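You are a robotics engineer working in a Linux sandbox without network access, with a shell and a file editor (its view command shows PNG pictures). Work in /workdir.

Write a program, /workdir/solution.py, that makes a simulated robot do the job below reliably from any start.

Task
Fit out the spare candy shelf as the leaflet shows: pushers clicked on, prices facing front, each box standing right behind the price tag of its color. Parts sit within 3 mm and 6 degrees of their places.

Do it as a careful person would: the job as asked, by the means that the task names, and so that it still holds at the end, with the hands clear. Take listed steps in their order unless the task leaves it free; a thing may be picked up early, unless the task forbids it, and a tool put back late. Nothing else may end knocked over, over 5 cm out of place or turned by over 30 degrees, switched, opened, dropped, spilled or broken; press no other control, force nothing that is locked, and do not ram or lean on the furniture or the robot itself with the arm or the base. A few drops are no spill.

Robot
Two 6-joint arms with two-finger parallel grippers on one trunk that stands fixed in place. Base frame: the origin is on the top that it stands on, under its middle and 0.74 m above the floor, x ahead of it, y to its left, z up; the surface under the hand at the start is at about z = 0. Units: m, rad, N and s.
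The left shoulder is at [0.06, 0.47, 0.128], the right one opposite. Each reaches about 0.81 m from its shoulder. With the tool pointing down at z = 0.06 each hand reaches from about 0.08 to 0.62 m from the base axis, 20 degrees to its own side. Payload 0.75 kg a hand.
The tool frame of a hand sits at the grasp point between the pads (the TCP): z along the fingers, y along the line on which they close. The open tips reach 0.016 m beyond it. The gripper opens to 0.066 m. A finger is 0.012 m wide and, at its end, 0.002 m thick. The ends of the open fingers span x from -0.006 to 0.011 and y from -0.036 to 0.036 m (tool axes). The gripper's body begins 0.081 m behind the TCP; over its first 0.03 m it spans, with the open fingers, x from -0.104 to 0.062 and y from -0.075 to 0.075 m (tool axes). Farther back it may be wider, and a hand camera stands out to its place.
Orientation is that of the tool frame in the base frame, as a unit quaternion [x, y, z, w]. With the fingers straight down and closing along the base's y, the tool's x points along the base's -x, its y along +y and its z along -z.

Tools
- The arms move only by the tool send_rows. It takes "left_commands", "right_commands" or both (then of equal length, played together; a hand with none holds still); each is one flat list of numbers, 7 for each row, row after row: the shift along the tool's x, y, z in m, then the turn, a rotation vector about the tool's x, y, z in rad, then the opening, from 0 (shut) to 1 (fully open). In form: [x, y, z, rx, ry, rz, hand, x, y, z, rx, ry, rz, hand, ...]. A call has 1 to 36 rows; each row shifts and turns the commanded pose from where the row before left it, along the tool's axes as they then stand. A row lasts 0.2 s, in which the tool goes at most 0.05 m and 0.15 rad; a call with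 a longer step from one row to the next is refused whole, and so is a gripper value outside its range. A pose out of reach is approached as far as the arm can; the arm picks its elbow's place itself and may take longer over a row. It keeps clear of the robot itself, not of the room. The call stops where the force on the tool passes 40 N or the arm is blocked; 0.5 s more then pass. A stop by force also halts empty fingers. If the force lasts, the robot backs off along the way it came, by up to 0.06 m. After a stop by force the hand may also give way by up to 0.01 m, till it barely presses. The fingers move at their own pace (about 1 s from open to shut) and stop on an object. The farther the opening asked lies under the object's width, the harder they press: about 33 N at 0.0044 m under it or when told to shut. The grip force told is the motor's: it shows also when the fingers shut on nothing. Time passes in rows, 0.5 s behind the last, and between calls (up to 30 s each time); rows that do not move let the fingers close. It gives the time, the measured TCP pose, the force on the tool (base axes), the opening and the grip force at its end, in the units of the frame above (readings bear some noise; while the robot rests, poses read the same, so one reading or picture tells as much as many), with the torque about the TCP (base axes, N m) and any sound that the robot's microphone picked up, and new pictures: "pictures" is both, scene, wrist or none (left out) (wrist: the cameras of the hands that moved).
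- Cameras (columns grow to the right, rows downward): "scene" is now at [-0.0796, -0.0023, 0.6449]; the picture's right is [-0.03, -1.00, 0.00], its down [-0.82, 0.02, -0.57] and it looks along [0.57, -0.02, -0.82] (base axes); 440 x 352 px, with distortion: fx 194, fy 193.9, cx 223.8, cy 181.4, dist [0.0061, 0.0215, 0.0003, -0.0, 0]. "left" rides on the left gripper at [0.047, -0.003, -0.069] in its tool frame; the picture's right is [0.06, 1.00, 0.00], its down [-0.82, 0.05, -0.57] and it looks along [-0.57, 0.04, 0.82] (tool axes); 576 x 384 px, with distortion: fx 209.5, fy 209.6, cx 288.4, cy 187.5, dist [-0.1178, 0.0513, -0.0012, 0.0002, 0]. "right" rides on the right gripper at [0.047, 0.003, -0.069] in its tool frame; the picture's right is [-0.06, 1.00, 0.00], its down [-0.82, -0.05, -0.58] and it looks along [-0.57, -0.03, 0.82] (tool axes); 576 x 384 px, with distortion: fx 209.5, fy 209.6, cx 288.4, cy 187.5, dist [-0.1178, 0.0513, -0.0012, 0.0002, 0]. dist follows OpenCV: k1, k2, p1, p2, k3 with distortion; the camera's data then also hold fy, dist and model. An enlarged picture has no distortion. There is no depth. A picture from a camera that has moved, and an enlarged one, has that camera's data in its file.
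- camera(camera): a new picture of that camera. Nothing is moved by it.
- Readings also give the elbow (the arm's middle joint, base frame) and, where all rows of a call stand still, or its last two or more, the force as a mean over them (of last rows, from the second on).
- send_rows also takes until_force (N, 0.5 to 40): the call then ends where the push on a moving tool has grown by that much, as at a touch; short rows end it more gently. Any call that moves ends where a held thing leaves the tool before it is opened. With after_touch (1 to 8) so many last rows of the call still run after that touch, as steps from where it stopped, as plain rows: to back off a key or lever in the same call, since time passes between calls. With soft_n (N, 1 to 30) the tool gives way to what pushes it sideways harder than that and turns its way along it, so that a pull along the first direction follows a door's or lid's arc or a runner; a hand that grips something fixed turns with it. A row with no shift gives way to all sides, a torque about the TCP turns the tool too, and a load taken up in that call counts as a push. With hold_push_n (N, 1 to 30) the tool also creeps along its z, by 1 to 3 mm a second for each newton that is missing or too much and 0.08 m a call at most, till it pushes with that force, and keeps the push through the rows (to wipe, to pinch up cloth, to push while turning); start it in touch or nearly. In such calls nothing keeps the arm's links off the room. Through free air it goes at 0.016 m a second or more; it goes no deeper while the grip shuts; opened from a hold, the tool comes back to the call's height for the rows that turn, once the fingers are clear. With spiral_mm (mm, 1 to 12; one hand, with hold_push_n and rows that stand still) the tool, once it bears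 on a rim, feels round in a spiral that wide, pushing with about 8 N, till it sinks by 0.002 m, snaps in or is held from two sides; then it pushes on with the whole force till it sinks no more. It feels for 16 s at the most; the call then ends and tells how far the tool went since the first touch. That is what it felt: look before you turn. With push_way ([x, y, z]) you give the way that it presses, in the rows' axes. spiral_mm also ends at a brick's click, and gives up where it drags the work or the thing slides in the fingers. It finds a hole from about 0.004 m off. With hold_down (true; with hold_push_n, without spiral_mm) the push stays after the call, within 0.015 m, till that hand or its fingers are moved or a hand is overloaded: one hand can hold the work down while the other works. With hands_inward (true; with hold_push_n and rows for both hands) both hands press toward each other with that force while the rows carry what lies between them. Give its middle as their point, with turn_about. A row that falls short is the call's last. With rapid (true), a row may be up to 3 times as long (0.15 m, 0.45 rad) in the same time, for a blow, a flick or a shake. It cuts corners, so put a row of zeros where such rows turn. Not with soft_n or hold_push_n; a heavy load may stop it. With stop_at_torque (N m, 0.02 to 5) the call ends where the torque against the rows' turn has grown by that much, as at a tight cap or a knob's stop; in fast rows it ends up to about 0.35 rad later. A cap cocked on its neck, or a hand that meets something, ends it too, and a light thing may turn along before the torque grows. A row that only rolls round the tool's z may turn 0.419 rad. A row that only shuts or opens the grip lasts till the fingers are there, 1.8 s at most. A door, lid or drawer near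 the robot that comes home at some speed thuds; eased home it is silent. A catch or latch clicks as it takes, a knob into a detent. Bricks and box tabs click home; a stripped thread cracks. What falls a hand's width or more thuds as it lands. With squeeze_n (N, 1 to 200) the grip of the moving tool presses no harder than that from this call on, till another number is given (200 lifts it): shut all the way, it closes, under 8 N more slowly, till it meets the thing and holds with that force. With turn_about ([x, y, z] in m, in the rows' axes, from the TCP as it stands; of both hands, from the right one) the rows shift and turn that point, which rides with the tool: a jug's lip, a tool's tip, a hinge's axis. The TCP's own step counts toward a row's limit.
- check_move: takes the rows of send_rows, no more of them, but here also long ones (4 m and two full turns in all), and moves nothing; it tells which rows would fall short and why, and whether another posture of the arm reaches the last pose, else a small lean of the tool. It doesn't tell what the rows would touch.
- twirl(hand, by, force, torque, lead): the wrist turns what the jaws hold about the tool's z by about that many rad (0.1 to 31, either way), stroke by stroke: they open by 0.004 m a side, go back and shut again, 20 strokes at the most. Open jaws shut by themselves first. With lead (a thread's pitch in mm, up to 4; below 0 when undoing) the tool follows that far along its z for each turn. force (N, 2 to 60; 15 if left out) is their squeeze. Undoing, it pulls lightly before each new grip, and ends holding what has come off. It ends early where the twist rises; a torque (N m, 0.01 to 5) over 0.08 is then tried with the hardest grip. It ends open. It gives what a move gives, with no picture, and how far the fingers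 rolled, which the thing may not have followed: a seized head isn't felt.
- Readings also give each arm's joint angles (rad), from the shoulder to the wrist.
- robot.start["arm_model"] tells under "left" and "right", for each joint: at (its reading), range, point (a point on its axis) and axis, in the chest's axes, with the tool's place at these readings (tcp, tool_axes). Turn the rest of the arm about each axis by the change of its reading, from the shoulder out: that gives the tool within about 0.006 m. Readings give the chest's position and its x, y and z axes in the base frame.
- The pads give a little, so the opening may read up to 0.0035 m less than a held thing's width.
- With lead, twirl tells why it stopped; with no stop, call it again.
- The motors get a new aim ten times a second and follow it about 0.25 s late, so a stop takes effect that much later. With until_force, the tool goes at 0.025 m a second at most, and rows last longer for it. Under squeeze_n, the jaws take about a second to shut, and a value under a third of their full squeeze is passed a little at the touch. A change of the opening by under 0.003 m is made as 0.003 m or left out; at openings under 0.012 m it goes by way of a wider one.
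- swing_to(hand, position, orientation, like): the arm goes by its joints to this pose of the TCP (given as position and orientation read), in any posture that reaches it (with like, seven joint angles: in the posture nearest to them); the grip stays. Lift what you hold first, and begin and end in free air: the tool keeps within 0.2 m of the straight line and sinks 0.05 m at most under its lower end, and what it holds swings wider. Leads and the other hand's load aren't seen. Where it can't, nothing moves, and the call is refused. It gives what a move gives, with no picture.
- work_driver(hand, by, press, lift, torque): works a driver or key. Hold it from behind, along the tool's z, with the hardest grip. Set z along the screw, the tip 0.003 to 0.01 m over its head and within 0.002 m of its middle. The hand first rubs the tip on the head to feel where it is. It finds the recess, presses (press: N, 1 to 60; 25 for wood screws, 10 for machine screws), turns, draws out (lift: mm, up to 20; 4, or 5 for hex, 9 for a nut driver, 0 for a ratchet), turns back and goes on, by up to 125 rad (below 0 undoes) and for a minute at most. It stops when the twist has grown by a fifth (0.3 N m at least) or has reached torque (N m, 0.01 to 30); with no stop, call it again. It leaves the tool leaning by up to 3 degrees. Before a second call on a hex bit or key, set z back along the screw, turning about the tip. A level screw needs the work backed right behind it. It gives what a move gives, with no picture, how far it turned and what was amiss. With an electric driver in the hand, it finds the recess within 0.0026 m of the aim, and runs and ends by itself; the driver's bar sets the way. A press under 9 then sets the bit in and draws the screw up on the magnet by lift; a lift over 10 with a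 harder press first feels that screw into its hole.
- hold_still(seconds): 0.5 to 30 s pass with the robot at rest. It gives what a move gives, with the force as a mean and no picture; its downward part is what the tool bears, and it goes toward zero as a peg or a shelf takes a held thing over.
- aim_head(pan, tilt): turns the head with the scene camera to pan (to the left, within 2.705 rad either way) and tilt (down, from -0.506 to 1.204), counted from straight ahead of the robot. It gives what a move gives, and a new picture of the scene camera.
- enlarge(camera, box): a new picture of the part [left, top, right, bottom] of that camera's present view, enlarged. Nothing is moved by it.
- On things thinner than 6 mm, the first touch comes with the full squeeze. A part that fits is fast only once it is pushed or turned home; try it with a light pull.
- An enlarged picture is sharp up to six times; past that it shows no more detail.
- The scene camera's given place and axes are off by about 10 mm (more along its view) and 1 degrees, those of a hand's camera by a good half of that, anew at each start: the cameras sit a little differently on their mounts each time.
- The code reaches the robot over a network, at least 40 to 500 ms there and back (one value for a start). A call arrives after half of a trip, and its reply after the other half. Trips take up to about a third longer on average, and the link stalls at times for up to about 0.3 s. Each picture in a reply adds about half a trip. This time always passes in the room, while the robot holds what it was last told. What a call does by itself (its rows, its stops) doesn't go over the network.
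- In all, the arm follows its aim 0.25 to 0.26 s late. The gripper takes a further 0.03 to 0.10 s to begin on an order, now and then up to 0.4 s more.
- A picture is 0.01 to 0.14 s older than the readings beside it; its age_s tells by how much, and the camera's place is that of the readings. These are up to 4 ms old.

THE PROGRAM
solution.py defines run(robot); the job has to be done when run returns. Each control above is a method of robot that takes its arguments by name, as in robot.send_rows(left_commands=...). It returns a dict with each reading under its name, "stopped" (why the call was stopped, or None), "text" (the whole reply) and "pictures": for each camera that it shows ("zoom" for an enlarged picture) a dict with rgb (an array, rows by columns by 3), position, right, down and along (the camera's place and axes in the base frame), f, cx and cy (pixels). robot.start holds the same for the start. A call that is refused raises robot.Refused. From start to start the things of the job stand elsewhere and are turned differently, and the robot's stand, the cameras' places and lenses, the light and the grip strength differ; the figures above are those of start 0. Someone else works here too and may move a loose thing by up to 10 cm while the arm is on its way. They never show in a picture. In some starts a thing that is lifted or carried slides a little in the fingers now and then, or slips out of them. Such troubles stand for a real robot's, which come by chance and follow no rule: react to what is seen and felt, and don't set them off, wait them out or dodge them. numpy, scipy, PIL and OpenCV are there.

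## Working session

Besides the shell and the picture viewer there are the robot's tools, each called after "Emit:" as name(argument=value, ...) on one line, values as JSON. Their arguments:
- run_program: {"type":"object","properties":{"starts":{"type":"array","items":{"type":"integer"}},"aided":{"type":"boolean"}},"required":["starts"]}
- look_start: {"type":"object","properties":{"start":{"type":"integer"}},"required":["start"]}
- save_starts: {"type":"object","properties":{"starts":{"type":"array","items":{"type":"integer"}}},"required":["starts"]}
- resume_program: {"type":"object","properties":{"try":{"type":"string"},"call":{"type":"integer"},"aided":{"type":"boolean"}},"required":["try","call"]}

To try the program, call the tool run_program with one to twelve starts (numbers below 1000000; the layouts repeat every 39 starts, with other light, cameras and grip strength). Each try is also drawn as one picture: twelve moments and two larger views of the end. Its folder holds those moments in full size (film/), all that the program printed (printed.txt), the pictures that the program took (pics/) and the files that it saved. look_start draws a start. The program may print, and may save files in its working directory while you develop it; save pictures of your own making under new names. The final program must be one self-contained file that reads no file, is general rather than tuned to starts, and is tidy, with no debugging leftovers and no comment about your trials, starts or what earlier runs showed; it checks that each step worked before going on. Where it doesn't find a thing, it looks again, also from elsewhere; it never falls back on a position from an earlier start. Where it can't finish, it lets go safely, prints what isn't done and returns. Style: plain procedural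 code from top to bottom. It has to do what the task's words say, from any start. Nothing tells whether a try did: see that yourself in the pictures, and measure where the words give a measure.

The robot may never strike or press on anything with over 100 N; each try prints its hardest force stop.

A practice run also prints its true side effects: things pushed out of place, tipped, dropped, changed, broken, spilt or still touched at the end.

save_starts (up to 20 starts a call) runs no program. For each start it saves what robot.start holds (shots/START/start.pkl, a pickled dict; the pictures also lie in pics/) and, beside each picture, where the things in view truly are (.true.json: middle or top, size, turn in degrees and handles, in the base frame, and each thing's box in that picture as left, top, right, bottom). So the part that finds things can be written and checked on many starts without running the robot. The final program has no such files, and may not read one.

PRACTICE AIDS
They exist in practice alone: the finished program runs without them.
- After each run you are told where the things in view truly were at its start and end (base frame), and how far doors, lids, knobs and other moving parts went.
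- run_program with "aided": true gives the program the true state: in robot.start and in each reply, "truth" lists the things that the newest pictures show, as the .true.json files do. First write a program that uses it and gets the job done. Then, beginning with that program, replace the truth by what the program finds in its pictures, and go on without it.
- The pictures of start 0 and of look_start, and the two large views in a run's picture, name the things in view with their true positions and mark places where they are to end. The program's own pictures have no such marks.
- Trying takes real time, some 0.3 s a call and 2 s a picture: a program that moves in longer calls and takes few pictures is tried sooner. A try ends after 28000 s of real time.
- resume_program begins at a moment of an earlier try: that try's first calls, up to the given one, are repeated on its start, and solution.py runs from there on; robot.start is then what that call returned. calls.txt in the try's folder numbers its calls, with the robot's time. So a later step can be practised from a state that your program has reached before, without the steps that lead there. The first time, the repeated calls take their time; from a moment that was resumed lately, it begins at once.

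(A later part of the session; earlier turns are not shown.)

```bash
cd /workdir && cat src/f_skills.py
```

```text
# ---------------------------------------------------------------- ways to hold the parts (millimetres)

STAND_OFF = 0.06
LIFT = 0.07
PADS = np.array([0.002, 0, TIP / 2])


def pinches(closing, width, outward, tips, leans=range(-60, 61, 15), cost=0.0):
    """Grasps that close along one axis, with the fingertips at one of these places, coming from outward or leaning."""
    grasps = []
    for tip, lean, flip in itertools.product(tips, leans, (1, -1)):
        inward = -Rotation.from_rotvec(closing * lean * DEG).apply(outward)
        pose = frame(np.c_[np.cross(flip * closing, inward), flip * closing, inward], np.array(tip) * MM) @ shift(-0.002, 0, -TIP)
        grasps.append((pose, width * MM, cost + abs(lean) / 120))
    return grasps


def grasp_table(model, grasps, least_gap=0.001):
    poses, widths, costs = map(np.array, zip(*grasps))
    openings = np.minimum(widths + 0.012, OPENING)
    balls = moved(poses, np.array([hand_balls(opening) for opening in openings]))
    keep = (plane_distance(model['planes'], balls[..., :3]) - balls[..., 3]).min(1) > least_gap
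    costs = costs + norm(apply(poses, [PADS])[:, 0] - model['middle'], axis=1) / 0.04
    return dict(poses=poses[keep], widths=widths[keep], openings=openings[keep], balls=balls[keep], costs=costs[keep])


def both(grasps_on):
    return grasps_on(1) + grasps_on(-1)


DIVIDER_GRASPS = grasp_table(DIVIDER, pinches(Y, 3, Z, [(x, 0, 37) for x in (-50, -25, 0, 25, 50)])
                             + pinches(Y, 3, -Z, [(x, 0, 21) for x in (-35, 0, 35)])
                             + both(lambda s: pinches(Z, 58, s * Y, [(x, -s * 0.8, 29) for x in range(-48, 49, 12)], [0], 2)))
PUSHER_GRASPS = grasp_table(PUSHER, pinches(X, 3.8, Z, [(-18.3, y, 45) for y in (-12, 0, 12)])
                            + both(lambda s: pinches(X, 3.8, s * Y, [(-18.3, s * 11, z) for z in (28, 48)]))
                            + pinches(Y, 30, X, [(-4, 0, 7)], range(-45, 46, 15), 0.5) + pinches(Y, 30, -Z, [(0, 0, 13)], cost=1)
                            + pinches(Y, 56, -X, [(-8, 0, 30)], cost=2))
TAG_GRASPS = grasp_table(TAGS['red'], pinches(X, 3, Z, [(0, y, z) for y in (-17, -9, 0, 9, 17) for z in (22, 26)], range(-56, 57, 8))
                         + pinches(X, 3, -Z, [(0, 0, 15)]) + both(lambda s: pinches(X, 3, s * Y, [(0, s * 9, 19)]))
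                         + both(lambda s: pinches(Y, 50, s * X, [(-s * 0.8, 0, z) for z in (8, 19, 30)], (-20, -8, 0, 8, 20), 2))
                         + both(lambda s: pinches(Z, 38, s * X, [(-s * 0.8, y, 19) for y in (-18, 18)], (-8, 0, 8), 2)))
BOX_GRASPS = grasp_table(BOXES['red'], pinches(X, 26, Z, [(0, y, z) for y in (-12, 0, 12) for z in (66, 72)])
                         + pinches(X, 26, -Z, [(0, 0, 24)]) + both(lambda s: pinches(X, 26, s * Y, [(0, s * 6, z) for z in (26, 66)]))
                         + both(lambda s: pinches(Y, 62, s * X, [(0, 0, z) for z in (26, 36, 46, 56, 66)], range(-30, 31, 15), 3)))

# For each kind, as heights over the shelf's foot: where it is carried in, meets its rim, is let go, rests, and how low it may be led.
# Its way in lists, for some heights, how far back it keeps, how far its front is tipped down and which point (x, z) is steered.
# 'push' is the force that tells that it has come down; 'play' is how freely it can move once it is in its place;
# 'slack' is how far from there it may be seen.
KINDS = {
    'divider': dict(grasps=DIVIDER_GRASPS, turns=(0, np.pi), squeeze=200, push=4.5, slack=0.003,
                    entry=0.088, rim=0.037, release=0.02, seat=0.005, lowest=0.019,
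                    way=[(20, 1.7, 9, 0, 0), (31, 0.8, 9, 0, 0), (33.5, 0.6, 9, -96, 0)],
                    tolerances=spread([0.6, 0.3, 1], [0.8, 0.8, 0.35]), play=spread([0.1, 0.1, 1], [0.05, 1, 0.05])),
    'pusher': dict(grasps=PUSHER_GRASPS, turns=(0,), squeeze=200, push=4.5,
                   entry=0.074, rim=0.016, release=0.009, seat=0.009, lowest=0.003, way=[(9, 0, 0, 0, 0)],
                   tolerances=spread([0.3, 0.3, 1], [0.7, 0.7, 0.8])),
    'tag': dict(grasps=TAG_GRASPS, turns=(0,), squeeze=200, push=6, slack=0.0028,
                entry=0.05, rim=0.02, release=0.008, seat=0.008, lowest=0.002, way=[(8, 0, 0, 0, 0)],
                tolerances=spread([0.3, 0.35, 1], [0.7, 1.0, 0.5]), play=spread([0.3, 0.3, 0.7], [1, 3, 0.2])),
    'box': dict(grasps=BOX_GRASPS, turns=(0, np.pi), squeeze=9, push=3.5, slack=0.0023,
                entry=0.072, rim=0.0218, release=0.005, seat=0.005, lowest=0.0057, way=[(12, -0.4, 0, 0, 46), (20, 2, 0, 0, 0)],
                tolerances=spread([0.5, 0.5, 1.2], [0.8, 0.8, 0.8]), play=spread([3, 3, 0.02], [0.02, 0.02, 3])),
}


# ---------------------------------------------------------------- choosing the grasps

def awkwardness(q):
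    return 0.25 / np.maximum(joint_room(q) + 0.1, 0.01)


def grasp_costs(world, arm, part, grasps, T, lift):
    """How awkward each grasp is with the part at the pose T; infinite where the hand can't come, go or lift."""
    tools = T @ grasps['poses']
    q = joints_for(arm, np.array([tools, tools @ shift(z=-STAND_OFF / 2), tools @ shift(z=-STAND_OFF), shift(z=lift) @ tools]))
    costs = np.full(len(tools), np.inf)
    planes, ground = obstacles(world, part), apply(T, part['model']['corners'])[:, 2].min()
    for i in np.flatnonzero((joint_room(q).min(0) > 0.03) & (abs(q - q[0]).max((0, 2)) < 0.9)):
        balls = np.r_[robot_balls(arm, q[:, i], grasps['openings'][i]), robot_balls(arm, q[:1, i], grasps['widths'][i])]
        gap = min(gap_to(planes, balls[:, :FINGER_BALLS], min(ground, TRAY_FLOOR) - 0.002).min(),
                  gap_to(planes, balls[:, FINGER_BALLS:], RIM).min() - 0.004, gap_to_robot(world, arm, balls, False).min() - 0.01)
        if gap > 0.001:
            costs[i] = grasps['costs'][i] + awkwardness(q[:, i]).max() + 0.003 / gap
    return costs


def on_way_in(kind, z):
    """The part's pose over its place when it is at the height z, and the point of it that is steered there."""
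    heights, *columns = np.transpose(kind['way'])
    back, tip, steered_x, steered_z = (np.interp(z / MM, heights, column) for column in columns)
    return shift(back * MM, 0, z) @ turn(1, -tip * DEG), shift(steered_x * MM, 0, steered_z * MM)


def seat_pose(world, part, place):
    return world['shelf'] @ shift(*place, KINDS[part['kind']]['seat'])


def placing_costs(world, arm, part, grasps, place):
    """The cost of each grasp at the place, for each way round that the part fits there."""
    kind = KINDS[part['kind']]
    middle = shift(z=part['model']['middle'][2])
    T = seat_pose(world, part, place) @ middle @ frame(on_way_in(kind, kind['rim'])[0][:3, :3]) @ inv(middle)
    return np.array([grasp_costs(world, arm, part, grasps, T @ turn(2, angle), kind['entry'] - kind['seat']) for angle in kind['turns']])


def present_grasp(arm):
    return grasp_table(arm['part']['model'], [(inv(arm['grip']), arm['held'], 0)], -1)


def sharing_costs(grasps, others):
    """For each two grasps, how awkward it is for both hands to hold the part at once."""
    if 'sharing' not in grasps:
        balls = others['balls'].astype(np.float32)
        gaps = np.array([ball_gap(balls, one) for one in grasps['balls'].astype(np.float32)])
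        grasps['sharing'] = np.where(gaps > 0.004, 4 + 0.02 / np.maximum(gaps, 0.004), np.inf)
    return grasps['sharing']


MEETINGS = np.array([frame(R, place) for R in Rotation.random(900, 0).as_matrix()
                     for place in ((0.22, 0, 0.2), (0.3, 0, 0.2), (0.28, 0.08, 0.22), (0.28, -0.08, 0.22))])


def meeting(world, part, giver, held, taken):
    """Joint angles at which the giver offers the part, held by the tool pose held, for the other hand's grasp taken."""
    taker, grasps = world['arms'][OTHER[giver['hand']]], KINDS[part['kind']]['grasps']
    poses = MEETINGS @ shift(*-part['model']['middle'])
    tools = poses @ held, poses @ grasps['poses'][taken]
    q = np.array([joints_for(arm, np.array([T, T @ shift(z=-STAND_OFF)])) for arm, T in zip((giver, taker), tools)])
    costs = awkwardness(q).max(1).sum(0) + sum(T[:, 2, 2] for T in tools) + 0.15 * abs(q[:, 0, :, 3]).sum(0)
    costs[(joint_room(q).min((0, 1)) < 0.15) | (abs(q[:, 0] - q[:, 1]).max((0, 2)) > 0.9)] = np.inf
    planes = obstacles(world, part)
    for i in np.argsort(costs)[:min(40, np.isfinite(costs).sum())]:
        mine, theirs = robot_balls(giver, q[0, :, i], 0.03), robot_balls(taker, q[1, :, i], 0.03)
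        if (min(gap_to(planes, mine, RIM).min(), gap_to(planes, theirs, RIM).min(), gap_to_robot(world, giver, mine, False).min(),
                gap_to_robot(world, taker, theirs, False).min()) > 0.025
                and ball_gap(mine[:, FINGER_BALLS:], theirs[0, FINGER_BALLS:]).min() > 0.015):
            return q[0, 0, i]
    return None


def plan(world, part, place):
    """The cheapest chain of (hand, grasp) that takes the part from where it is to its place, with its cost."""
    arms, grasps, giver = world['arms'], KINDS[part['kind']]['grasps'], holder(world, part)
    last = {hand: placing_costs(world, arm, part, grasps, place).min(0) for hand, arm in arms.items()}
    if giver:
        opening, first = present_grasp(giver), {giver['hand']: np.zeros(1)}
        direct = {giver['hand']: placing_costs(world, giver, part, opening, place).min(0) + 8 * giver['attempts']}
    else:
        opening, first = grasps, {hand: grasp_costs(world, arm, part, grasps, part['pose'], LIFT) + part['shunned'][hand]
                                  for hand, arm in arms.items()}
        direct = {hand: first[hand] + last[hand] for hand in HANDS}
    chains = [(costs.min(), [(hand, costs.argmin())]) for hand, costs in direct.items()]
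    if min(chains)[0] > 9:
        passing = sharing_costs(grasps, grasps) + grasps['costs'][:, None] + 1
        rest, tails = last, {hand: [[(hand, j)] for j in range(len(passing))] for hand in HANDS}
        for _ in range(3):
            for hand in first:
                total = first[hand][:, None] + sharing_costs(opening, grasps) + rest[OTHER[hand]] + part['shunned'][OTHER[hand]]
                chains += [(total[i, j], [(hand, i)] + tails[OTHER[hand]][j])
                           for i, j in zip(*np.unravel_index(np.argsort(total, None)[:40], total.shape))]
            onward = {hand: passing + rest[OTHER[hand]] for hand in HANDS}
            rest = {hand: onward[hand].min(1) for hand in HANDS}
            tails = {hand: [[(hand, j)] + tails[OTHER[hand]][k] for j, k in enumerate(onward[hand].argmin(1))] for hand in HANDS}
    for cost, chain in sorted(chains, key=lambda item: item[0]):
        if cost < np.inf and all(meeting(world, part, arms[hand], table['poses'][i], j) is not None
                                 for table, (hand, i), (_, j) in zip((opening, grasps, grasps), chain, chain[1:])):
            return cost, chain
    return np.inf, []


# ---------------------------------------------------------------- taking a part

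IN_THE_HAND = spread([3, 1.2, 3], [1, 6, 1])


def rise(world, arm, height):
    """Goes straight up, as far as the arm reaches."""
    path = straight(arm, tool_pose(arm), shift(z=height) @ tool_pose(arm))
    count = np.cumprod(joint_room(path) > min(0, joint_room(path[0]) - 0.05)).sum()
    if count > 1:
        drive(world, arm, path[:count], 0.5)


def let_go(world, arm):
    """Opens the fingers a little and draws them back."""
    part = arm['part']
    if part:
        part['pose'], arm['part'] = part_pose(world, part), None
    set_grip(world, arm, min(arm['width'] + 0.013, OPENING))
    slide(world, arm, tool_pose(arm) @ shift(z=-STAND_OFF))


def slid_poses(model, expected, pads, views, others):
    """The poses into which a part may have slid and swung between the pads that best suit the views from the side."""
    poses = pads @ turn(1, np.arange(-0.6, 0.6, 0.005 / model['size'])) @ inv(pads) @ expected
    slides = slide_grid(pads[:3, [0, 2]].T, 0.024, 0.002)
    scores = sum(slide_scores(model, poses, view, np.log(view['rgb'] + 20) @ model['tint'], others, slides, 0.002)
                 * abs(unit(view['T'][:3, 3] - pads[:3, 3]) @ pads[:3, 1]) for view in views)
    guesses = []
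    for _ in range(14):
        i, j = np.unravel_index(scores.argmax(), scores.shape)
        scores[max(i - 1, 0):i + 2, norm(slides - slides[j], axis=1) < 0.005] = 0
        guesses.append(shift(*slides[j]) @ poses[i])
    return guesses


def see_grip(world, arm, views):
    """Measures how the part sits in the hand, where it may have slid."""
    model, others, pads = arm['part']['model'], obstacles(world, arm['part']), tool_pose(arm) @ shift(*PADS)
    expected, results = part_pose(world, arm['part']), []
    for widely in (False, True):
        for start in slid_poses(model, expected, pads, views, others) if widely else [expected]:
            T = fit(model, start, views, others, belief(start, pads, IN_THE_HAND), (5, 3, 2, 1.2, 0.8, 0.6))[0]
            slid = norm(apply(T, model['corners']) - apply(expected, model['corners']), axis=1).mean()
            results.append((likeness(model, T, views, others) - 2 * slid, T))
        score, T = ranked(results)[0]
        if score > 0.55 and model is not DIVIDER:
            break
    dbg(world, 'grip', arm['part'], T, views, f"like {score:.2f} moved {st(inv(tool_pose(arm)) @ T @ inv(arm['grip']))}")  #dbg
    if score < 0.3:
        raise RuntimeError(f"the {arm['part']['name']} can't be made out in the hand")
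    arm['grip'] = inv(tool_pose(arm)) @ T


def held_views(world, arm):
    corners = apply(part_pose(world, arm['part']), arm['part']['model']['corners'])
    return [look(world, camera, corners) for camera in (arm['hand'], 'scene')]


def show(world, arm):
    """Holds a part's faces up to the head in turn, until its print has been read."""
    part, poses = arm['part'], MEETINGS @ shift(*-arm['part']['model']['middle'])
    for side in (1, -1, 1, -1):
        q = joints_for(arm, poses @ inv(arm['grip']))
        facing = side * (unit(MEETINGS[:, :3, 3] - world['scene'][:3, 3]) * poses[:, :3, 0]).sum(1)
        costs = awkwardness(q) - 2 * facing + world['chance'].random(len(q))
        q = q[np.argsort(costs)[:30]]
        q = q[(joint_room(q) > 0.05) & (clearance(world, arm, q, False) > 0.03)]
        if len(q):
            travel(world, arm, q[0])
            views = held_views(world, arm)
            see_grip(world, arm, views)
            for view in views:
                read_print(world, part, view)
        if not part['unread']:
            return
    raise RuntimeError(f"the print of the {part['name']} can't be made out")


def put_down(world, arm):
    """Lays the held part down where it was taken from or in front of the shelf, as it will lie firmly if the hand can."""
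    part, grasp = arm['part'], present_grasp(arm)
    poses = [shift(*spot, TRAY_FLOOR + 0.002) @ turn(2, angle) @ rest for rest in part['model']['rests'][::-1] + leaning_poses(part['model'])
             for spot in (part['origin'], (0.14, 0.1), (0.14, -0.1)) for angle in np.arange(0, 360, 30) * DEG]
    others = obstacles(world, part)
    for T in poses:
        if plane_distance(others, apply(T, part['model']['points'])).min() > 0.01 and grasp_costs(world, arm, part, grasp, T, LIFT)[0] < np.inf:
            travel(world, arm, joints_for(arm, shift(z=LIFT) @ T @ inv(arm['grip'])))
            slide(world, arm, T @ inv(arm['grip']), 0.3)
            let_go(world, arm)
            part.update(pose=None, fallen=True)
            return
    raise RuntimeError(f"there is no room to put the {part['name']} down")


def close_on(world, arm, part, index):
    """Steers the open fingers round a part by the hand's camera and shuts them. Gives the part's pose."""
    kind, model = KINDS[part['kind']], part['model']
    grasp, width = kind['grasps']['poses'][index], kind['grasps']['widths'][index]
    pose, others = part_pose(world, part), obstacles(world, part)
    for back in (0.03, 0):
        views = [look(world, arm['hand'], apply(pose, model['corners']))]
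        found = best_poses(model, [pose], views, others, spread(3, 2) if holder(world, part) else spread([5, 5, 2], [1, 1, 4]))
        dbg(world, 'take', part, found[0][1] if found else pose, views, f"like {found[0][0]:.2f} moved {st(inv(pose) @ found[0][1])}" if found else 'none')  #dbg
        if not found or found[0][0] < 0.28:
            if not holder(world, part):
                doubt(world, part)
            raise RuntimeError(f"the {part['name']} is not where it was")
        pose = found[0][1]
        goal = pose @ grasp @ shift(z=-back)
        slide(world, arm, goal, 0.3)
        if norm(tool_pose(arm)[:3, 3] - goal[:3, 3]) > 0.008:
            raise RuntimeError(f"something is in the way of the fingers at the {part['name']}")
        settle(world, arm, np.eye(4), goal, spread([1.5, 0.8, 1.5], [1, 1.5, 0.8]))
    by_edges = width > 10 * np.ptp(model['corners'], axis=0).min()
    if by_edges:
        glide(world, arm, np.eye(4), goal @ shift(z=0.003), spread(1, 1))
    set_grip(world, arm, 0, squeeze_n=15 if by_edges else kind['squeeze'])
    note('   closed', arm['width'], st(inv(goal) @ tool_pose(arm)))  #dbg
    if abs(arm['width'] - width + 0.001) > 0.0015 + 0.08 * width:
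        raise RuntimeError(f"the fingers missed the {part['name']}")
    return pose


def take(world, arm, part, index):
    """Takes a part that stands free or that the other hand offers."""
    grasps, giver = KINDS[part['kind']]['grasps'], holder(world, part)
    grasp = grasps['poses'][index]
    stand_off = part_pose(world, part) @ grasp @ shift(z=-STAND_OFF)
    set_grip(world, arm, grasps['openings'][index])
    travel(world, arm, joints_for(arm, stand_off))
    try:
        pose = close_on(world, arm, part, index)
    except RuntimeError:
        part['shunned'][arm['hand']][index] += 1.5
        set_grip(world, arm, grasps['openings'][index])
        slide(world, arm, stand_off)
        raise
    grip = from_step(to_step(inv(tool_pose(arm)) @ pose @ grasp) * [1, 0, 1, 0, 1, 0]) @ inv(grasp)
    arm.update(part=part, grip=grip, held=arm['width'], attempts=0)
    if giver:
        giver['part'] = None
        let_go(world, giver)
    else:
        part['origin'] = middle_of(part['model'], pose)[:2]
        rise(world, arm, LIFT)


# ---------------------------------------------------------------- setting a part into the shelf

SIGHT_TURNS = np.array([turn(2, bearing) @ turn(1, np.pi / 2 + pitch) @ turn(2, roll) @ shift(z=-distance)
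                        for bearing, pitch, roll, distance in itertools.product(np.arange(0, 360, 15) * DEG, np.array([25, 40, 55]) * DEG,
                                                                                np.arange(0, 360, 45) * DEG, (0.2, 0.27))])


def watch(world, arm, points, busy):
    """Takes the hand's camera to where it sees these points from another side than the head, clear of the busy balls."""
    middle = points.mean(0)
    aside = frame(Rotation.align_vectors([Z], [CLEAR_RAY])[0].as_matrix())
    cameras = shift(*middle) @ SIGHT_TURNS @ aside
    q = joints_for(arm, cameras @ inv(camera_mount(arm)))
    cameras, q = cameras[joint_room(q) > 0.1], q[joint_room(q) > 0.1]
    planes, balls = obstacles(world, world['arms'][OTHER[arm['hand']]]['part']), robot_balls(arm, q, OPENING)
    clear = (gap_to(planes, balls, RIM) > 0.03) & (gap_to_robot(world, arm, balls, False) > 0.03) & (ball_gap(balls[:, ::2], busy[::2]) > 0.04)
    choices = []
    for camera, joints, own in zip(cameras[clear], q[clear], balls[clear]):
        eye, local = camera[:3, 3], apply(inv(camera), points)
        seen = (abs(local[:, 1]) < 0.85 * local[:, 2]) & ~behind_pieces(planes, eye, points, 0, 0.001)
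        seen &= ~behind_balls(np.r_[busy, own[:FINGER_BALLS]], eye, points)
        apart = norm(np.cross(unit(eye - middle), unit(world['scene'][:3, 3] - middle)))
        choices.append((seen.mean() * (0.3 + apart) - 0.8 * norm(eye - middle) - 0.03 * norm(joints - arm['q']), joints))
    for _, joints in ranked(choices)[:6]:
        if route(world, arm, joints):
            set_grip(world, arm, OPENING)
            travel(world, arm, joints)
            return


def fitted_shelf(world, parts):
    """The shelf and these parts in it as one shape."""
    model = dict(SHELF)
    for part in parts:
        T, own = inv(world['shelf']) @ part['pose'], part['model']
        more = dict(own, points=apply(T, own['points']), planes=placed(own, T), sign=0 * own['sign'], weight=0.2 * own['weight'],
                    **{key: own[key] @ T[:3, :3].T for key in ('along', 'upper', 'lower')})
        for key in ('points', 'along', 'upper', 'lower', 'rounding', 'sign', 'weight', 'creased', 'top', 'planes'):
            model[key] = np.concatenate([model[key], more[key]])
    return model


def shelf_views(world, part, points):
    """Views of these points of a part from the head and the hands, each placed exactly by the shelf that it shows."""
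    fixed = [other for other in world['parts'] if other['place'] and other['kind'] != 'box' and other is not part]
    shelf, model, others = world['shelf'], fitted_shelf(world, fixed), obstacles(world, *fixed)[len(SHELF['planes']):]
    prior = belief(shelf, shift(*points.mean(0)), spread(2, 0.4))
    views = []
    for camera in ['scene'] + [hand for hand, arm in world['arms'].items() if norm(arm['q'] - PARKED) > 0.2]:
        view = look(world, camera, points, 0.035)
        T, share, _ = fit(model, shelf, [view], others, prior, (3, 2, 1.2, 0.8, 0.6))
        note('    view', camera, '%.2f' % share, st(inv(shift(*points.mean(0))) @ T @ inv(shelf) @ shift(*points.mean(0))))  #dbg
        if share > 0.25:
            view['T'] = shelf @ inv(T) @ view['T']
            views.append(view)
    return views


def height(arm):
    return (tool_pose(arm) @ arm['grip'])[2, 3]


def lower(world, arm, kind, site):
    """Lowers the held part in small steps along its way in. True if something bears it before the way ends."""
    forces, heights = [], []
    while len(heights) < 45 and height(arm) > kind['lowest']:
        pose, steered = on_way_in(kind, max(height(arm) - 0.0022, kind['lowest'] - 0.0007))
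        reply = glide(world, arm, arm['grip'] @ steered, site @ pose @ steered, kind['tolerances'] * [1, 1, 0.7, 2, 2, 2])
        forces.append(reply[arm['hand'] + '_mean force'][2])
        heights.append(height(arm))
        note('     lower', st(inv(site @ pose @ steered) @ tool_pose(arm) @ arm['grip'] @ steered)[[0, 1, 3, 4, 5]], 'z %.1f' % (1000 * height(arm)), np.array(reply[arm['hand'] + '_mean force']), extra(reply))  #dbg
        limit = kind['push'] if heights[-1] < kind['release'] + 0.004 else 4.5
        if forces[-1] > max(forces[:2]) + limit or (len(heights) > 8 and heights[-9] - heights[-1] < 0.0008):
            return True
    return False


def press_home(world, arm):
    """Pushes harder and harder from the fingertips toward the stud, until the pusher snaps on."""
    for newtons in (10, 15, 20, 25, 29, 33, 36):
        if 'snap' in world['heard']:
            return
        stud = (arm['grip'] @ shift(z=0.004))[:3, 3]
        torques = jacobian(arm['hand'], arm['q'], shift(*stud))[:3].T @ (newtons * unit(stud - PADS - 0.012 * arm['grip'][:3, 2]))
        reply = command(world, arm, np.array([arm['q'] + torques / STIFFNESS] * 4))
        note('     press', newtons, st(inv(world['shelf']) @ tool_pose(arm) @ arm['grip']), reply[arm['hand'] + '_mean force'], extra(reply))  #dbg


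def is_down(world, arm, place, slack):
    """Is the held part where it can be let go, with all of its lower corners down?"""
    kind, corners = KINDS[arm['part']['kind']], arm['part']['model']['corners']
    pose, steered = on_way_in(kind, kind['release'])
    miss = inv(world['shelf'] @ shift(*place) @ pose) @ part_pose(world, arm['part'])
    step = to_step(inv(steered) @ miss @ steered)
    return norm(step[:2]) < slack and norm(step[3:]) < 3.5 * DEG and apply(miss, corners[corners[:, 2] == 0])[:, 2].max() < 0.0027


def check_place(world, part, views, guesses=()):
    """Counts a part as loose again unless the views show it at its place, a tag with its price to the front."""
    kind, model, seat, others = KINDS[part['kind']], part['model'], part['pose'], obstacles(world, part)
    fits = [fit(model, T, views, others, belief(T, T @ shift(z=0.006), kind['play']), (6, 4, 2.5, 1.5, 1))[0] for T in (seat, *guesses)]
    score, T = ranked([(likeness(model, T, views, others), T) for T in fits])[0]
    miss = to_step(shift(*-model['middle']) @ inv(seat) @ T @ shift(*model['middle']))
    dbg(world, 'done' if guesses else 'stock', part, T, views if guesses else [], f"like {score:.2f} off {st(from_step(miss))}")  #dbg
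    if score < 0.3:
        part.update(place=None, pose=None, fallen=True)
    elif norm([*miss[:2], max(miss[2], 0)]) > kind['slack'] or norm(miss[3:]) > 5.8 * DEG:
        part.update(place=None, pose=T)
    elif part['kind'] == 'tag' and print_bands(model, T, views[0], others)[0, 1] < 0.7 * PLAIN:
        part.update(place=None, pose=T, unread=True)
    if not part['place']: note('   ASTRAY', part['name'])  #dbg


def measure(world, arm, place):
    """Sees where the shelf stands and how the part sits in the hand."""
    part = arm['part']
    follow_shelf(world)
    corners = apply(np.array([part_pose(world, part), seat_pose(world, part, place)]), part['model']['corners'])
    see_grip(world, arm, shelf_views(world, part, corners.reshape(-1, 3)))


def hover(world, arm, place, aside):
    """Takes the held part up to where it is carried in, and from there lines it up just over its rim."""
    kind, site = KINDS[arm['part']['kind']], world['shelf'] @ shift(*place) @ aside
    if height(arm) < kind['entry'] - 0.01:
        rise(world, arm, kind['entry'] - height(arm))
    slide(world, arm, site @ on_way_in(kind, kind['entry'] - 0.004)[0] @ inv(arm['grip']), 0.3)
    pose, steered = on_way_in(kind, kind['rim'] + 0.009)
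    line_up(world, arm, arm['grip'] @ steered, site @ pose @ steered, kind['tolerances'] * [3, 3, 2, 1, 1, 1], -0.012 * Z)
    measure(world, arm, place)


# How far aside a part is tried, one time after the other: along x, along y, and at its ends by turning it.
FEELERS = np.array([(0, 0, 0), (0, 0, 0), (0.3, 0.3, 0), (0, 0, -0.5), (-0.3, -0.3, -0.5), (0.3, -0.5, -0.5),
                    (0, 0, 0.5), (-0.3, 0.5, 0.5), (0, -0.8, 0.5), (0.7, 0.2, 0), (-0.7, -0.2, 0), (0, 0.8, 0)]) * MM


def feel_in(world, arm, part, place):
    """Lowers the part till it sits. Where it comes down on a rim, it is lifted a little and tried a hair aside."""
    kind, askew = KINDS[part['kind']], False
    for count, feeler in enumerate(FEELERS):
        aside = shift(*feeler[:2]) @ turn(2, 2 * feeler[2] / part['model']['size'])
        if askew or count % 3 == 0:
            hover(world, arm, place, aside)
        site = world['shelf'] @ shift(*place) @ aside
        borne = lower(world, arm, kind, site)
        if part['kind'] == 'pusher':
            if height(arm) < kind['release'] + 0.004:
                press_home(world, arm)
                relax(world, arm)
            if 'snap' in world['heard']:
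                return
        elif height(arm) < kind['release'] + 0.004:
            if borne:
                relax(world, arm)
            measure(world, arm, place)
            if is_down(world, arm, place, 0.0013 if part['kind'] == 'box' and count < 3 else 0.0024):
                return
        note('   NOT IN', st(inv(seat_pose(world, part, place)) @ part_pose(world, part)))  #dbg
        lifted = site @ shift(z=0.007) @ on_way_in(kind, height(arm))[0]
        settle(world, arm, arm['grip'], lifted, kind['tolerances'] * [3, 3, 1.5, 2, 2, 2])
        measure(world, arm, place)
        askew = missed(arm, arm['grip'], lifted, kind['tolerances'])[3:].max() > 3.5
    raise RuntimeError(f"the {part['name']} doesn't go in")


def set_in(world, arm, part, place):
    """Carries the held part over its place, sets it in while the other hand watches, and lets go."""
    kind, model = KINDS[part['kind']], part['model']
    arm['attempts'] += 1
    arm['grip'] = arm['grip'] @ turn(2, kind['turns'][placing_costs(world, arm, part, present_grasp(arm), place).argmin()])
    entry = world['shelf'] @ shift(*place) @ on_way_in(kind, kind['entry'])[0]
    over, seat = (shift(z=z - kind['entry']) @ entry for z in (kind['rim'] + 0.009, kind['seat']))
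    travel(world, arm, joints_for(arm, entry @ inv(arm['grip'])))
    busy = robot_balls(arm, joints_for(arm, np.array([entry, seat]) @ inv(arm['grip']))).reshape(-1, 4)
    watch(world, world['arms'][OTHER[arm['hand']]], apply(over, model['points'][model['points'][:, 2] < 0.02][::5]), busy)
    measure(world, arm, place)
    world['heard'] = ''
    try:
        feel_in(world, arm, part, place)
    except RuntimeError:
        if part['kind'] != 'pusher' or 'snap' not in world['heard']:
            raise
    released, arm['part'] = part_pose(world, part), None
    part.update(place=place, pose=seat_pose(world, part, place), fallen=False)
    let_go(world, arm)
    rise(world, arm, 0.04)
    if part['kind'] != 'pusher':
        follow_shelf(world)
        check_place(world, part, shelf_views(world, part, apply(part['pose'], model['corners'])), [released])
```

```bash
cd /workdir && cat src/g_main.py
```

```text
# ---------------------------------------------------------------- the job

HEAD_AIMS = ((0, 0.95), (0.15, 0.9), (-0.15, 0.9), (0, 0.8))
TRIES = 9


def new_part(name, kind, model):
    """'place' is where on the shelf the part has been set; 'shunned' holds extra costs of grasps that have failed."""
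    shunned = {hand: np.zeros(len(KINDS[kind]['grasps']['poses'])) for hand in HANDS}
    return dict(name=name, kind=kind, model=model, pose=None, place=None, fallen=False, unread=False, backdrop=None, shunned=shunned)


def get_bearings(world):
    """Finds the shelf and reads the leaflet, turning the head if need be. Gives the lanes' colours."""
    for arm in world['arms'].values():
        drive(world, arm, [arm['q'], PARKED])
    for pan, tilt in HEAD_AIMS:
        world.update(scene=camera_place(world['robot'].aim_head(pan=pan, tilt=tilt)['pictures']['scene']), shelf=None, leaflet=None)
        view = table_view(world)
        seen = find_shelf(world, view, spread(15, 2), 0.65)
        if seen is not None:
            world['shelf'] = level(seen)
            view['T'] = world['scene'] = world['shelf'] @ inv(seen) @ world['scene']
            find_leaflet(world, view)
            colours = world['leaflet'] is not None and read_leaflet(world)
            if colours:
                note(colours, st(inv(world['shelf']) @ world['leaflet']))  #dbg
                return colours
    raise RuntimeError('the shelf or its leaflet is not to be seen')


def list_steps(world, colours):
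    """The leaflet's steps: the parts that will do for each, and its place on the shelf."""
    dividers = [new_part('divider', 'divider', DIVIDER) for _ in GUIDES]
    pushers = [new_part('pusher', 'pusher', PUSHER) for _ in LANES]
    tags = [new_part(f'{colour} price tag', 'tag', TAGS[colour]) for colour in colours]
    boxes = [new_part(f'{colour} box', 'box', BOXES[colour]) for colour in colours]
    world['parts'] = dividers + pushers + tags + boxes
    return ([(dividers, (0, y * MM)) for y in GUIDES] + [(pushers, (STUD_X * MM, y * MM)) for y in LANES]
            + [([tag], (HOLDER_X * MM, y * MM)) for tag, y in zip(tags, LANES)]
            + [([box], (BOX_X * MM, y * MM)) for box, y in zip(boxes, LANES)])


def open_steps(steps):
    return [(candidates, place) for candidates, place in steps if all(part['place'] != place for part in candidates)]


def take_stock(world):
    """With the arms out of the way, checks the parts that have been set in and finds the others."""
    park(world)
    follow_shelf(world)
    view = look(world, 'scene', apply(world['shelf'], SHELF['corners']), 0.03)
    for part in world['parts']:
        if part['place'] and part['kind'] != 'pusher':
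            check_place(world, part, [view])
    view = table_view(world)
    find_leaflet(world, view)
    survey(world, view)
    dbg_survey(world, view)  #dbg
    for part in world['parts']:
        if part['pose'] is None:
            seek(world, part, view)


def in_the_way(world, part):
    return part['fallen'] or abs((inv(world['shelf']) @ part['pose'])[:2, 3]).max() < 0.125


def fit_one(world, candidates, place):
    """Takes one of the candidates to the place: one that is in a hand or in the way, else the handiest."""
    loose = [part for part in candidates if part['pose'] is not None and not part['place']]
    if not loose:
        raise RuntimeError(f"the {candidates[0]['name']} is not to be seen")
    held = [part for part in loose if holder(world, part)]
    plans = [(*plan(world, part, place), part) for part in held or loose]
    cost, chain, part = min(plans, key=lambda item: item[0] - 100 * in_the_way(world, item[2]))
    note('PLAN', part['name'], '%.1f' % cost, [(h, int(i)) for h, i in chain], CLOCK[0])  #dbg
    if not chain:
        if held:
            put_down(world, holder(world, part))
        else:
            doubt(world, part)
        raise RuntimeError(f"no way was found to take the {part['name']} to its place")
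    for hand, index in chain[len(held):]:
        giver = holder(world, part)
        if giver and part['unread']:
            break
        if giver:
            q = meeting(world, part, giver, inv(giver['grip']), index)
            if q is None:
                raise RuntimeError(f"no place was found to pass the {part['name']} from hand to hand")
            travel(world, giver, q)
            see_grip(world, giver, held_views(world, giver))
        take(world, world['arms'][hand], part, index)
    if part['unread']:
        show(world, holder(world, part))
    else:
        set_in(world, holder(world, part), part, place)


def draw_back(world):
    for arm in world['arms'].values():
        if tool_pose(arm)[2, 3] < 0.14:
            rise(world, arm, 0.15 - tool_pose(arm)[2, 3])


def next_step(world, steps, tries):
    """Of the open steps of the kind that is due: one for a part that is in a hand, else the one tried least."""
    due = [step for step in open_steps(steps) if step[0][0]['kind'] == open_steps(steps)[0][0][0]['kind']]
    return min(due, key=lambda step: (not any(holder(world, part) for part in step[0]), tries[step[1]]))


def work(world, steps):
    """Does the steps that are still open, over and over, till none is left or one has been tried too often."""
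    tries = {place: 0 for _, place in steps}
    while max(tries.values()) < TRIES:
        place = steps[-1][1]
        try:
            draw_back(world)
            if not any(arm['part'] for arm in world['arms'].values()):
                take_stock(world)
            if not open_steps(steps):
                return
            candidates, place = next_step(world, steps, tries)
            fit_one(world, candidates, place)
        except world['troubles'] as trouble:
            print('Trying again:', trouble)
            note('TROUBLE', trouble, CLOCK, '' if isinstance(trouble, RuntimeError) else __import__('traceback').format_exc())  #dbg
        tries[place] += 1


def clear_hands(world):
    """Puts down what the hands still hold and takes them out of the way."""
    for _ in range(3):
        try:
            draw_back(world)
            for arm in world['arms'].values():
                if arm['part']:
                    put_down(world, arm)
            park(world)
            return
        except world['troubles'] as trouble:
            print('The hands are not clear yet:', trouble)


def run(robot):
    robot = Spy(robot)  #dbg
    world = dict(robot=robot, arms={hand: new_arm(hand, robot.start) for hand in HANDS}, shelf=None, leaflet=None, parts=[], doubted=[],
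                 heard='', chance=np.random.default_rng(0), troubles=(RuntimeError, ValueError, robot.Refused))
    steps = []
    try:
        steps = list_steps(world, get_bearings(world))
        survey(world, table_view(world))
        for arm in world['arms'].values():
            if not any(calibrate(world, arm, first) for first in (0, 3, 7)):
                raise RuntimeError(f"the {arm['hand']} hand's camera doesn't find the shelf")
        work(world, steps)
    except world['troubles'] as trouble:
        print('Giving up:', trouble)
        note('TROUBLE', __import__('traceback').format_exc())  #dbg
    clear_hands(world)
    undone = [candidates[0]['name'] for candidates, _ in open_steps(steps)] if steps else ['everything']
    print('Not done: ' + ', '.join(undone) if undone else 'The shelf is fitted out.')
```

```bash
cd /workdir && grep -n "PLAN yellow box" runs/023_start136/log.txt | head; awk '/PLAN yellow box/{f=1} f' runs/023_start136/log.txt | grep -v "view \|^   *call" | cut -c1-170 | head -120
```

```text
650:PLAN yellow box 2.3 [('right', 45)] 1207.7
909:PLAN yellow box 2.2 [('right', 45)] 1505.1
957:PLAN yellow box 2.2 [('right', 45)] 1579.4
1099:PLAN yellow box 2.2 [('right', 45)] 1740.9
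1339:PLAN yellow box 9.1 [('right', 0)] 2021.5
1513:PLAN yellow box 11.9 [('right', 0), ('left', 116), ('right', 44)] 2224.8
PLAN yellow box 2.3 [('right', 45)] 1207.7
   0927_take yellow box like 0.79 moved [-0.9 -0.6  0.9  0.3 -0.1 -0.2] 1214.8
   0929_take yellow box like 0.84 moved [-0.2  0.3 -0.3  0.   0.  -0. ] 1217.2
   closed 0.0248 [-0.1  0.2 -0.2  0.1  0.  -0. ]
    shelf 0.74 [ 0.1 -0.  -0. ]
   0939_grip yellow box like 0.43 moved [ 2.3  0.6 -2.8 -0.1  0.8 -0.9] 1234.3
    shelf 0.72 [-0.1  0.   0. ]
   0947_grip yellow box like 0.49 moved [ 1.   0.2  0.4  1.  -0.4  0.6] 1243.3
     lower [-0.   0.2  0.4 -1.3 -0.1] z 30.1 [1.1 1.2 1.8] 
     lower [-0.6 -0.7  0.3 -1.2 -0.1] z 28.1 [0.6 0.6 1.8] 
     lower [-0.3 -0.7  0.3 -1.2 -0.2] z 25.8 [0.8 0.8 1.9] 
     lower [-0.4 -0.7  0.2 -1.2 -0.2] z 24.5 [ 0.3 -0.3  1.2] 
     lower [-0.3 -0.6 -0.1 -1.1 -0.2] z 20.8 [-0.9 -2.8  0.5] 
     lower [ 0.3  0.  -0.  -1.1 -0.2] z 19.7 [-0.4 -2.5  0.7] 
     lower [ 0.2 -0.3 -0.3 -1.  -0.1] z 17.8 [-1.2 -4.1 -0.2] 
     lower [ 0.5  0.3 -0.3 -1.  -0.1] z 16.0 [-1.2 -4.8  0.1] 
     lower [ 0.5  0.7 -0.5 -0.9 -0.1] z 13.6 [-2.  -7.3 -1.2] 
     lower [ 0.5  0.7 -0.4 -0.9 -0.1] z 12.0 [2.5 4.6 0.2] 
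     lower [ 0.6  0.6 -0.4 -0.9 -0.1] z 11.0 [2.7 5.  0.2] 
     lower [ 0.6  0.8 -0.2 -1.  -0.2] z 9.4 [2.3 3.9 0.6] 
     lower [-0.3 -0.2 -0.2 -1.  -0.2] z 7.3 [2.8 4.3 0.6] 
     lower [-0.3 -0.6 -0.1 -1.1 -0.2] z 6.9 [2.4 3.5 5.5] 
    shelf 0.70 [ 0.1 -0.   0. ]
   0966_grip yellow box like 0.50 moved [ 0.3 -0.2 -2.5  1.1 -1.   0.4] 1265.1
   NOT IN [ 1.3 -0.9  4.4  0.7 -2.1 -0.6]
    shelf 0.71 [-0.1  0.  -0. ]
   0971_grip yellow box like 0.47 moved [ 0.3  0.3  1.5 -0.6  0.8  0.5] 1268.0
     lower [-0.4  0.4 -0.1 -1.6 -1. ] z 13.4 [1.8 4.9 0.2] 
     lower [-0.1  0.3  0.2 -1.6 -1. ] z 11.7 [1.3 5.2 0.2] 
     lower [ 0.2  0.3  0.3 -1.7 -1. ] z 9.7 [1.1 4.6 0.7] 
     lower [ 0.2  0.3  0.5 -1.8 -1. ] z 7.9 [0.9 3.4 2.8] 
     lower [ 0.3  0.5  0.7 -1.8 -1. ] z 7.5 [0.2 4.  7.2] 
    shelf 0.71 [ 0.1 -0.   0. ]
   0981_grip yellow box like 0.51 moved [ 0.  -0.  -0.8 -0.1  0.7 -0.3] 1277.1
   NOT IN [ 1.2  0.1  3.3  0.  -1.8 -0.8]
    shelf 0.71 [-0.1  0.  -0. ]
   0987_grip yellow box like 0.47 moved [-0.2  0.   0.5 -0.1 -0.2  0.3] 1281.3
     lower [-0.7  1.1 -0.1 -1.5 -0.8] z 13.3 [ 1.8  5.  -0.4] 
     lower [-0.8  1.1  0.1 -1.6 -0.9] z 12.0 [ 1.8  6.5 -0.7] 
     lower [-0.3  0.3  0.1 -1.6 -0.9] z 9.8 [ 1.6  6.2 -0.5] 
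     lower [-0.1  0.1  0.2 -1.6 -1. ] z 8.9 [ 1.4  5.6 -0.1] 
     lower [ 0.3  0.2  0.5 -1.7 -1. ] z 8.0 [0.8 4.5 3.3] 
    shelf 0.71 [ 0.1 -0.  -0. ]
   0997_grip yellow box like 0.50 moved [ 0.2 -0.1 -0.2  0.   0.6  0.1] 1290.4
   NOT IN [ 1.4 -0.8  3.1 -0.3 -1.7 -1. ]
    shelf 0.71 [-0.1  0.   0. ]
   1003_grip yellow box like 0.48 moved [-0.5 -0.3  1.5 -1.1  0.7  0.1] 1294.6
    shelf 0.72 [ 0.1 -0.1 -0. ]
   1012_grip yellow box like 0.48 moved [-0.2 -0.1 -0.1  0.3 -0.4 -0.2] 1305.2
     lower [-0.5  0.7  0.2 -0.2  0. ] z 30.5 [0.2 1.9 1.7] 
     lower [-0.5  0.4  0.3 -0.3  0.1] z 28.1 [-0.1  1.5  1.8] 
     lower [-0.5  0.6  0.3 -0.3  0.1] z 26.7 [0.  1.4 1.8] 
     lower [-0.9 -0.2  0.3 -0.3  0. ] z 25.2 [-0.1  1.6  2. ] 
     lower [ 0.5  0.2  0.3 -0.3  0. ] z 23.3 [-0.3  1.2  2. ] 
     lower [ 0.6 -0.5  0.2 -0.3  0.1] z 20.9 [0.6 0.5 2.1] 
     lower [ 1.  -0.3  0.2 -0.4 -0.1] z 19.8 [1.4 0.9 2.4] 
     lower [ 0.2 -0.2  0.1 -0.3 -0.2] z 16.8 [1.2 0.8 1.8] 
     lower [ 0.3  0.   0.1 -0.3 -0.2] z 15.4 [1.1 0.4 1.8] 
     lower [ 0.4  0.   0.1 -0.4 -0.2] z 13.9 [1.  0.4 2.2] 
     lower [ 0.6 -0.1  0.2 -0.4 -0.2] z 12.3 [0.9 0.9 2.1] 
     lower [-0.4 -0.2  0.1 -0.4 -0.3] z 10.3 [1.3 1.  2.1] 
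     lower [-0.   0.2  0.1 -0.4 -0.3] z 8.2 [1.1 1.1 1.9] 
     lower [-0.1  0.1  0.1 -0.4 -0.3] z 7.0 [1.1 1.1 3.2] 
     lower [ 0.1  0.9  0.3 -0.5 -0.3] z 6.6 [0.8 0.7 5.2] 
     lower [ 0.   0.9  0.4 -0.5 -0.3] z 6.5 [-0.1  2.8  8.1] 
    shelf 0.70 [-0.1  0.1  0. ]
   1033_grip yellow box like 0.50 moved [ 0.7  0.7 -1.4  0.7  0.4  0. ] 1329.7
   NOT IN [ 0.5 -0.   2.7 -0.  -1.2 -0.8]
    shelf 0.71 [ 0.1 -0.   0. ]
   1038_grip yellow box like 0.46 moved [-0.4 -0.7  1.5 -0.9  1.   0.3] 1332.5
     lower [ 0.1  0.7 -1.4 -0.1 -0.6] z 11.3 [ 2.4  4.2 -0.6] 
     lower [ 0.1  0.5 -1.2 -0.2 -0.6] z 9.1 [ 3.2  6.3 -0.8] 
     lower [ 0.1  1.  -1.  -0.3 -0.6] z 7.5 [ 2.6  5.9 -0.5] 
     lower [-0.1  0.4 -0.9 -0.4 -0.6] z 6.6 [2.3 7.1 0.2] 
     lower [-0.   0.7 -0.8 -0.4 -0.5] z 6.6 [1.3 5.2 2. ] 
     lower [-0.1  0.3 -0.6 -0.4 -0.6] z 6.3 [1.1 6.  3.8] 
    shelf 0.71 [-0.1  0.   0. ]
   1049_grip yellow box like 0.50 moved [ 0.4  0.6 -1.6  1.  -0.6 -0.4] 1343.0
   NOT IN [ 0.4 -0.2  2.7 -0.1 -1.4 -0.7]
    shelf 0.71 [ 0.1 -0.  -0. ]
   1054_grip yellow box like 0.45 moved [-0.3 -0.1 -0.3  0.4 -0.2 -0.1] 1345.9
     lower [-0.2  1.8 -0.  -1.7  0.1] z 11.9 [ 2.   6.7 -0.9] 
     lower [-0.4  0.9  0.  -1.7  0.1] z 10.1 [ 2.4  7.4 -1.1] 
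     lower [-0.4 -0.2  0.  -1.7  0.1] z 8.6 [ 2.2  7.5 -0.7] 
     lower [ 0.  -0.2  0.4 -1.8  0.1] z 8.1 [1.5 5.7 2.2] 
     lower [ 0.2 -0.2  0.6 -1.9  0. ] z 8.0 [0.2 3.4 5.6] 
    shelf 0.70 [-0.1  0.   0. ]
   1064_grip yellow box like 0.50 moved [ 0.1  0.   0.3 -0.5  0.8  0.1] 1355.1
   NOT IN [ 1.  -1.3  2.8 -0.2 -1.4 -0.6]
    shelf 0.70 [ 0.1 -0.  -0. ]
   1069_grip yellow box like 0.47 moved [-0.  -0.4  1.5 -1.1  0.6 -0.1] 1357.9
    shelf 0.73 [-0.1  0.  -0. ]
   1078_grip yellow box like 0.53 moved [-0.5  0.5 -0.4  0.9 -0.4 -0.1] 1368.5
     lower [ 0.2  0.2  0.3 -0.8  0.1] z 30.2 [0.5 2.1 1.4] 
     lower [-0.1 -0.6  0.4 -0.8 -0. ] z 27.7 [0.6 2.1 1.8] 
     lower [ 0.2 -0.4  0.3 -0.8 -0. ] z 26.9 [-0.6 -0.4  1.1] 
     lower [ 0.1 -0.3  0.2 -0.7 -0.1] z 24.5 [-0.7 -1.7  0.8] 
     lower [ 0.3  0.   0.1 -0.7 -0.1] z 22.8 [-0.7 -2.8  0.3] 
     lower [ 0.3  0.3  0.1 -0.7 -0.1] z 22.0 [-1.2 -3.1  0.4] 
     lower [ 0.4 -0.  -0.1 -0.6 -0.2] z 20.1 [-1.4 -4.1 -0.2] 
     lower [ 0.5 -0.4 -0.  -0.6 -0.8] z 17.9 [2.5 3.4 0.8] 
     lower [ 1.3  0.3  0.2 -0.7 -0.8] z 16.8 [2.4 3.1 0.8] 
     lower [ 0.2  0.3  0.1 -0.8 -0.8] z 15.2 [1.9 1.7 1.7] 
     lower [-0.1  0.2  0.3 -0.8 -0.9] z 13.7 [1.4 1.1 2. ] 
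     lower [ 0.3  0.8  0.2 -0.8 -0.9] z 10.9 [ 0.3 -1.1  1.3] 
     lower [-0.5 -0.6  0.1 -0.7 -1. ] z 7.6 [1.8 2.9 1.3] 
     lower [-0.1  0.   0.4 -0.9 -0.9] z 6.7 [0.7 1.  1.9] 
     lower [-0.   0.5  0.5 -0.9 -0.9] z 6.5 [ 0.2 -0.8  4. ] 
     lower [-0.2  0.6  0.5 -0.9 -0.9] z 6.4 [1.1 0.9 7.5] 
    shelf 0.70 [ 0.1 -0.   0. ]
   1099_grip yellow box like 0.50 moved [ 0.7 -0.2 -1.1  0.3  0.6 -0.1] 1392.9
   NOT IN [ 0.8 -0.1  2.5 -0.  -1.4 -0.4]
    shelf 0.71 [-0.1  0.1  0. ]
   1105_grip yellow box like 0.46 moved [-0.7 -0.2  1.3 -1.   0.7  0. ] 1397.1
     lower [ 0.2  0.3 -1.  -0.1 -0.8] z 11.8 [ 3.2  6.3 -1. ] 
     lower [ 0.3  0.2 -0.8 -0.2 -0.9] z 9.7 [ 3.   5.9 -0.5] 
     lower [ 0.5  0.1 -0.7 -0.4 -0.9] z 7.6 [2.5 4.7 0.1] 
     lower [ 0.5 -0.  -0.6 -0.4 -0.9] z 6.6 [2.5 3.8 2.6] 
     lower [ 0.6 -0.1 -0.4 -0.5 -0.9] z 6.5 [2.6 2.8 5.9] 
    shelf 0.70 [ 0.1 -0.   0. ]
```

```bash
cd /workdir && ls runs/023_start136/ | awk '$0>="0920" && $0<="1000"' | tr '\n' ' '; python3 -c "
from PIL import Image
print(Image.open('runs/023_start136/0939_grip.jpg').size)"
```

```text
0924_survey.jpg 0927_take.jpg 0929_take.jpg 0939_grip.jpg 0947_grip.jpg 0966_grip.jpg 0971_grip.jpg 0981_grip.jpg 0987_grip.jpg 0997_grip.jpg (1592, 384)
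```

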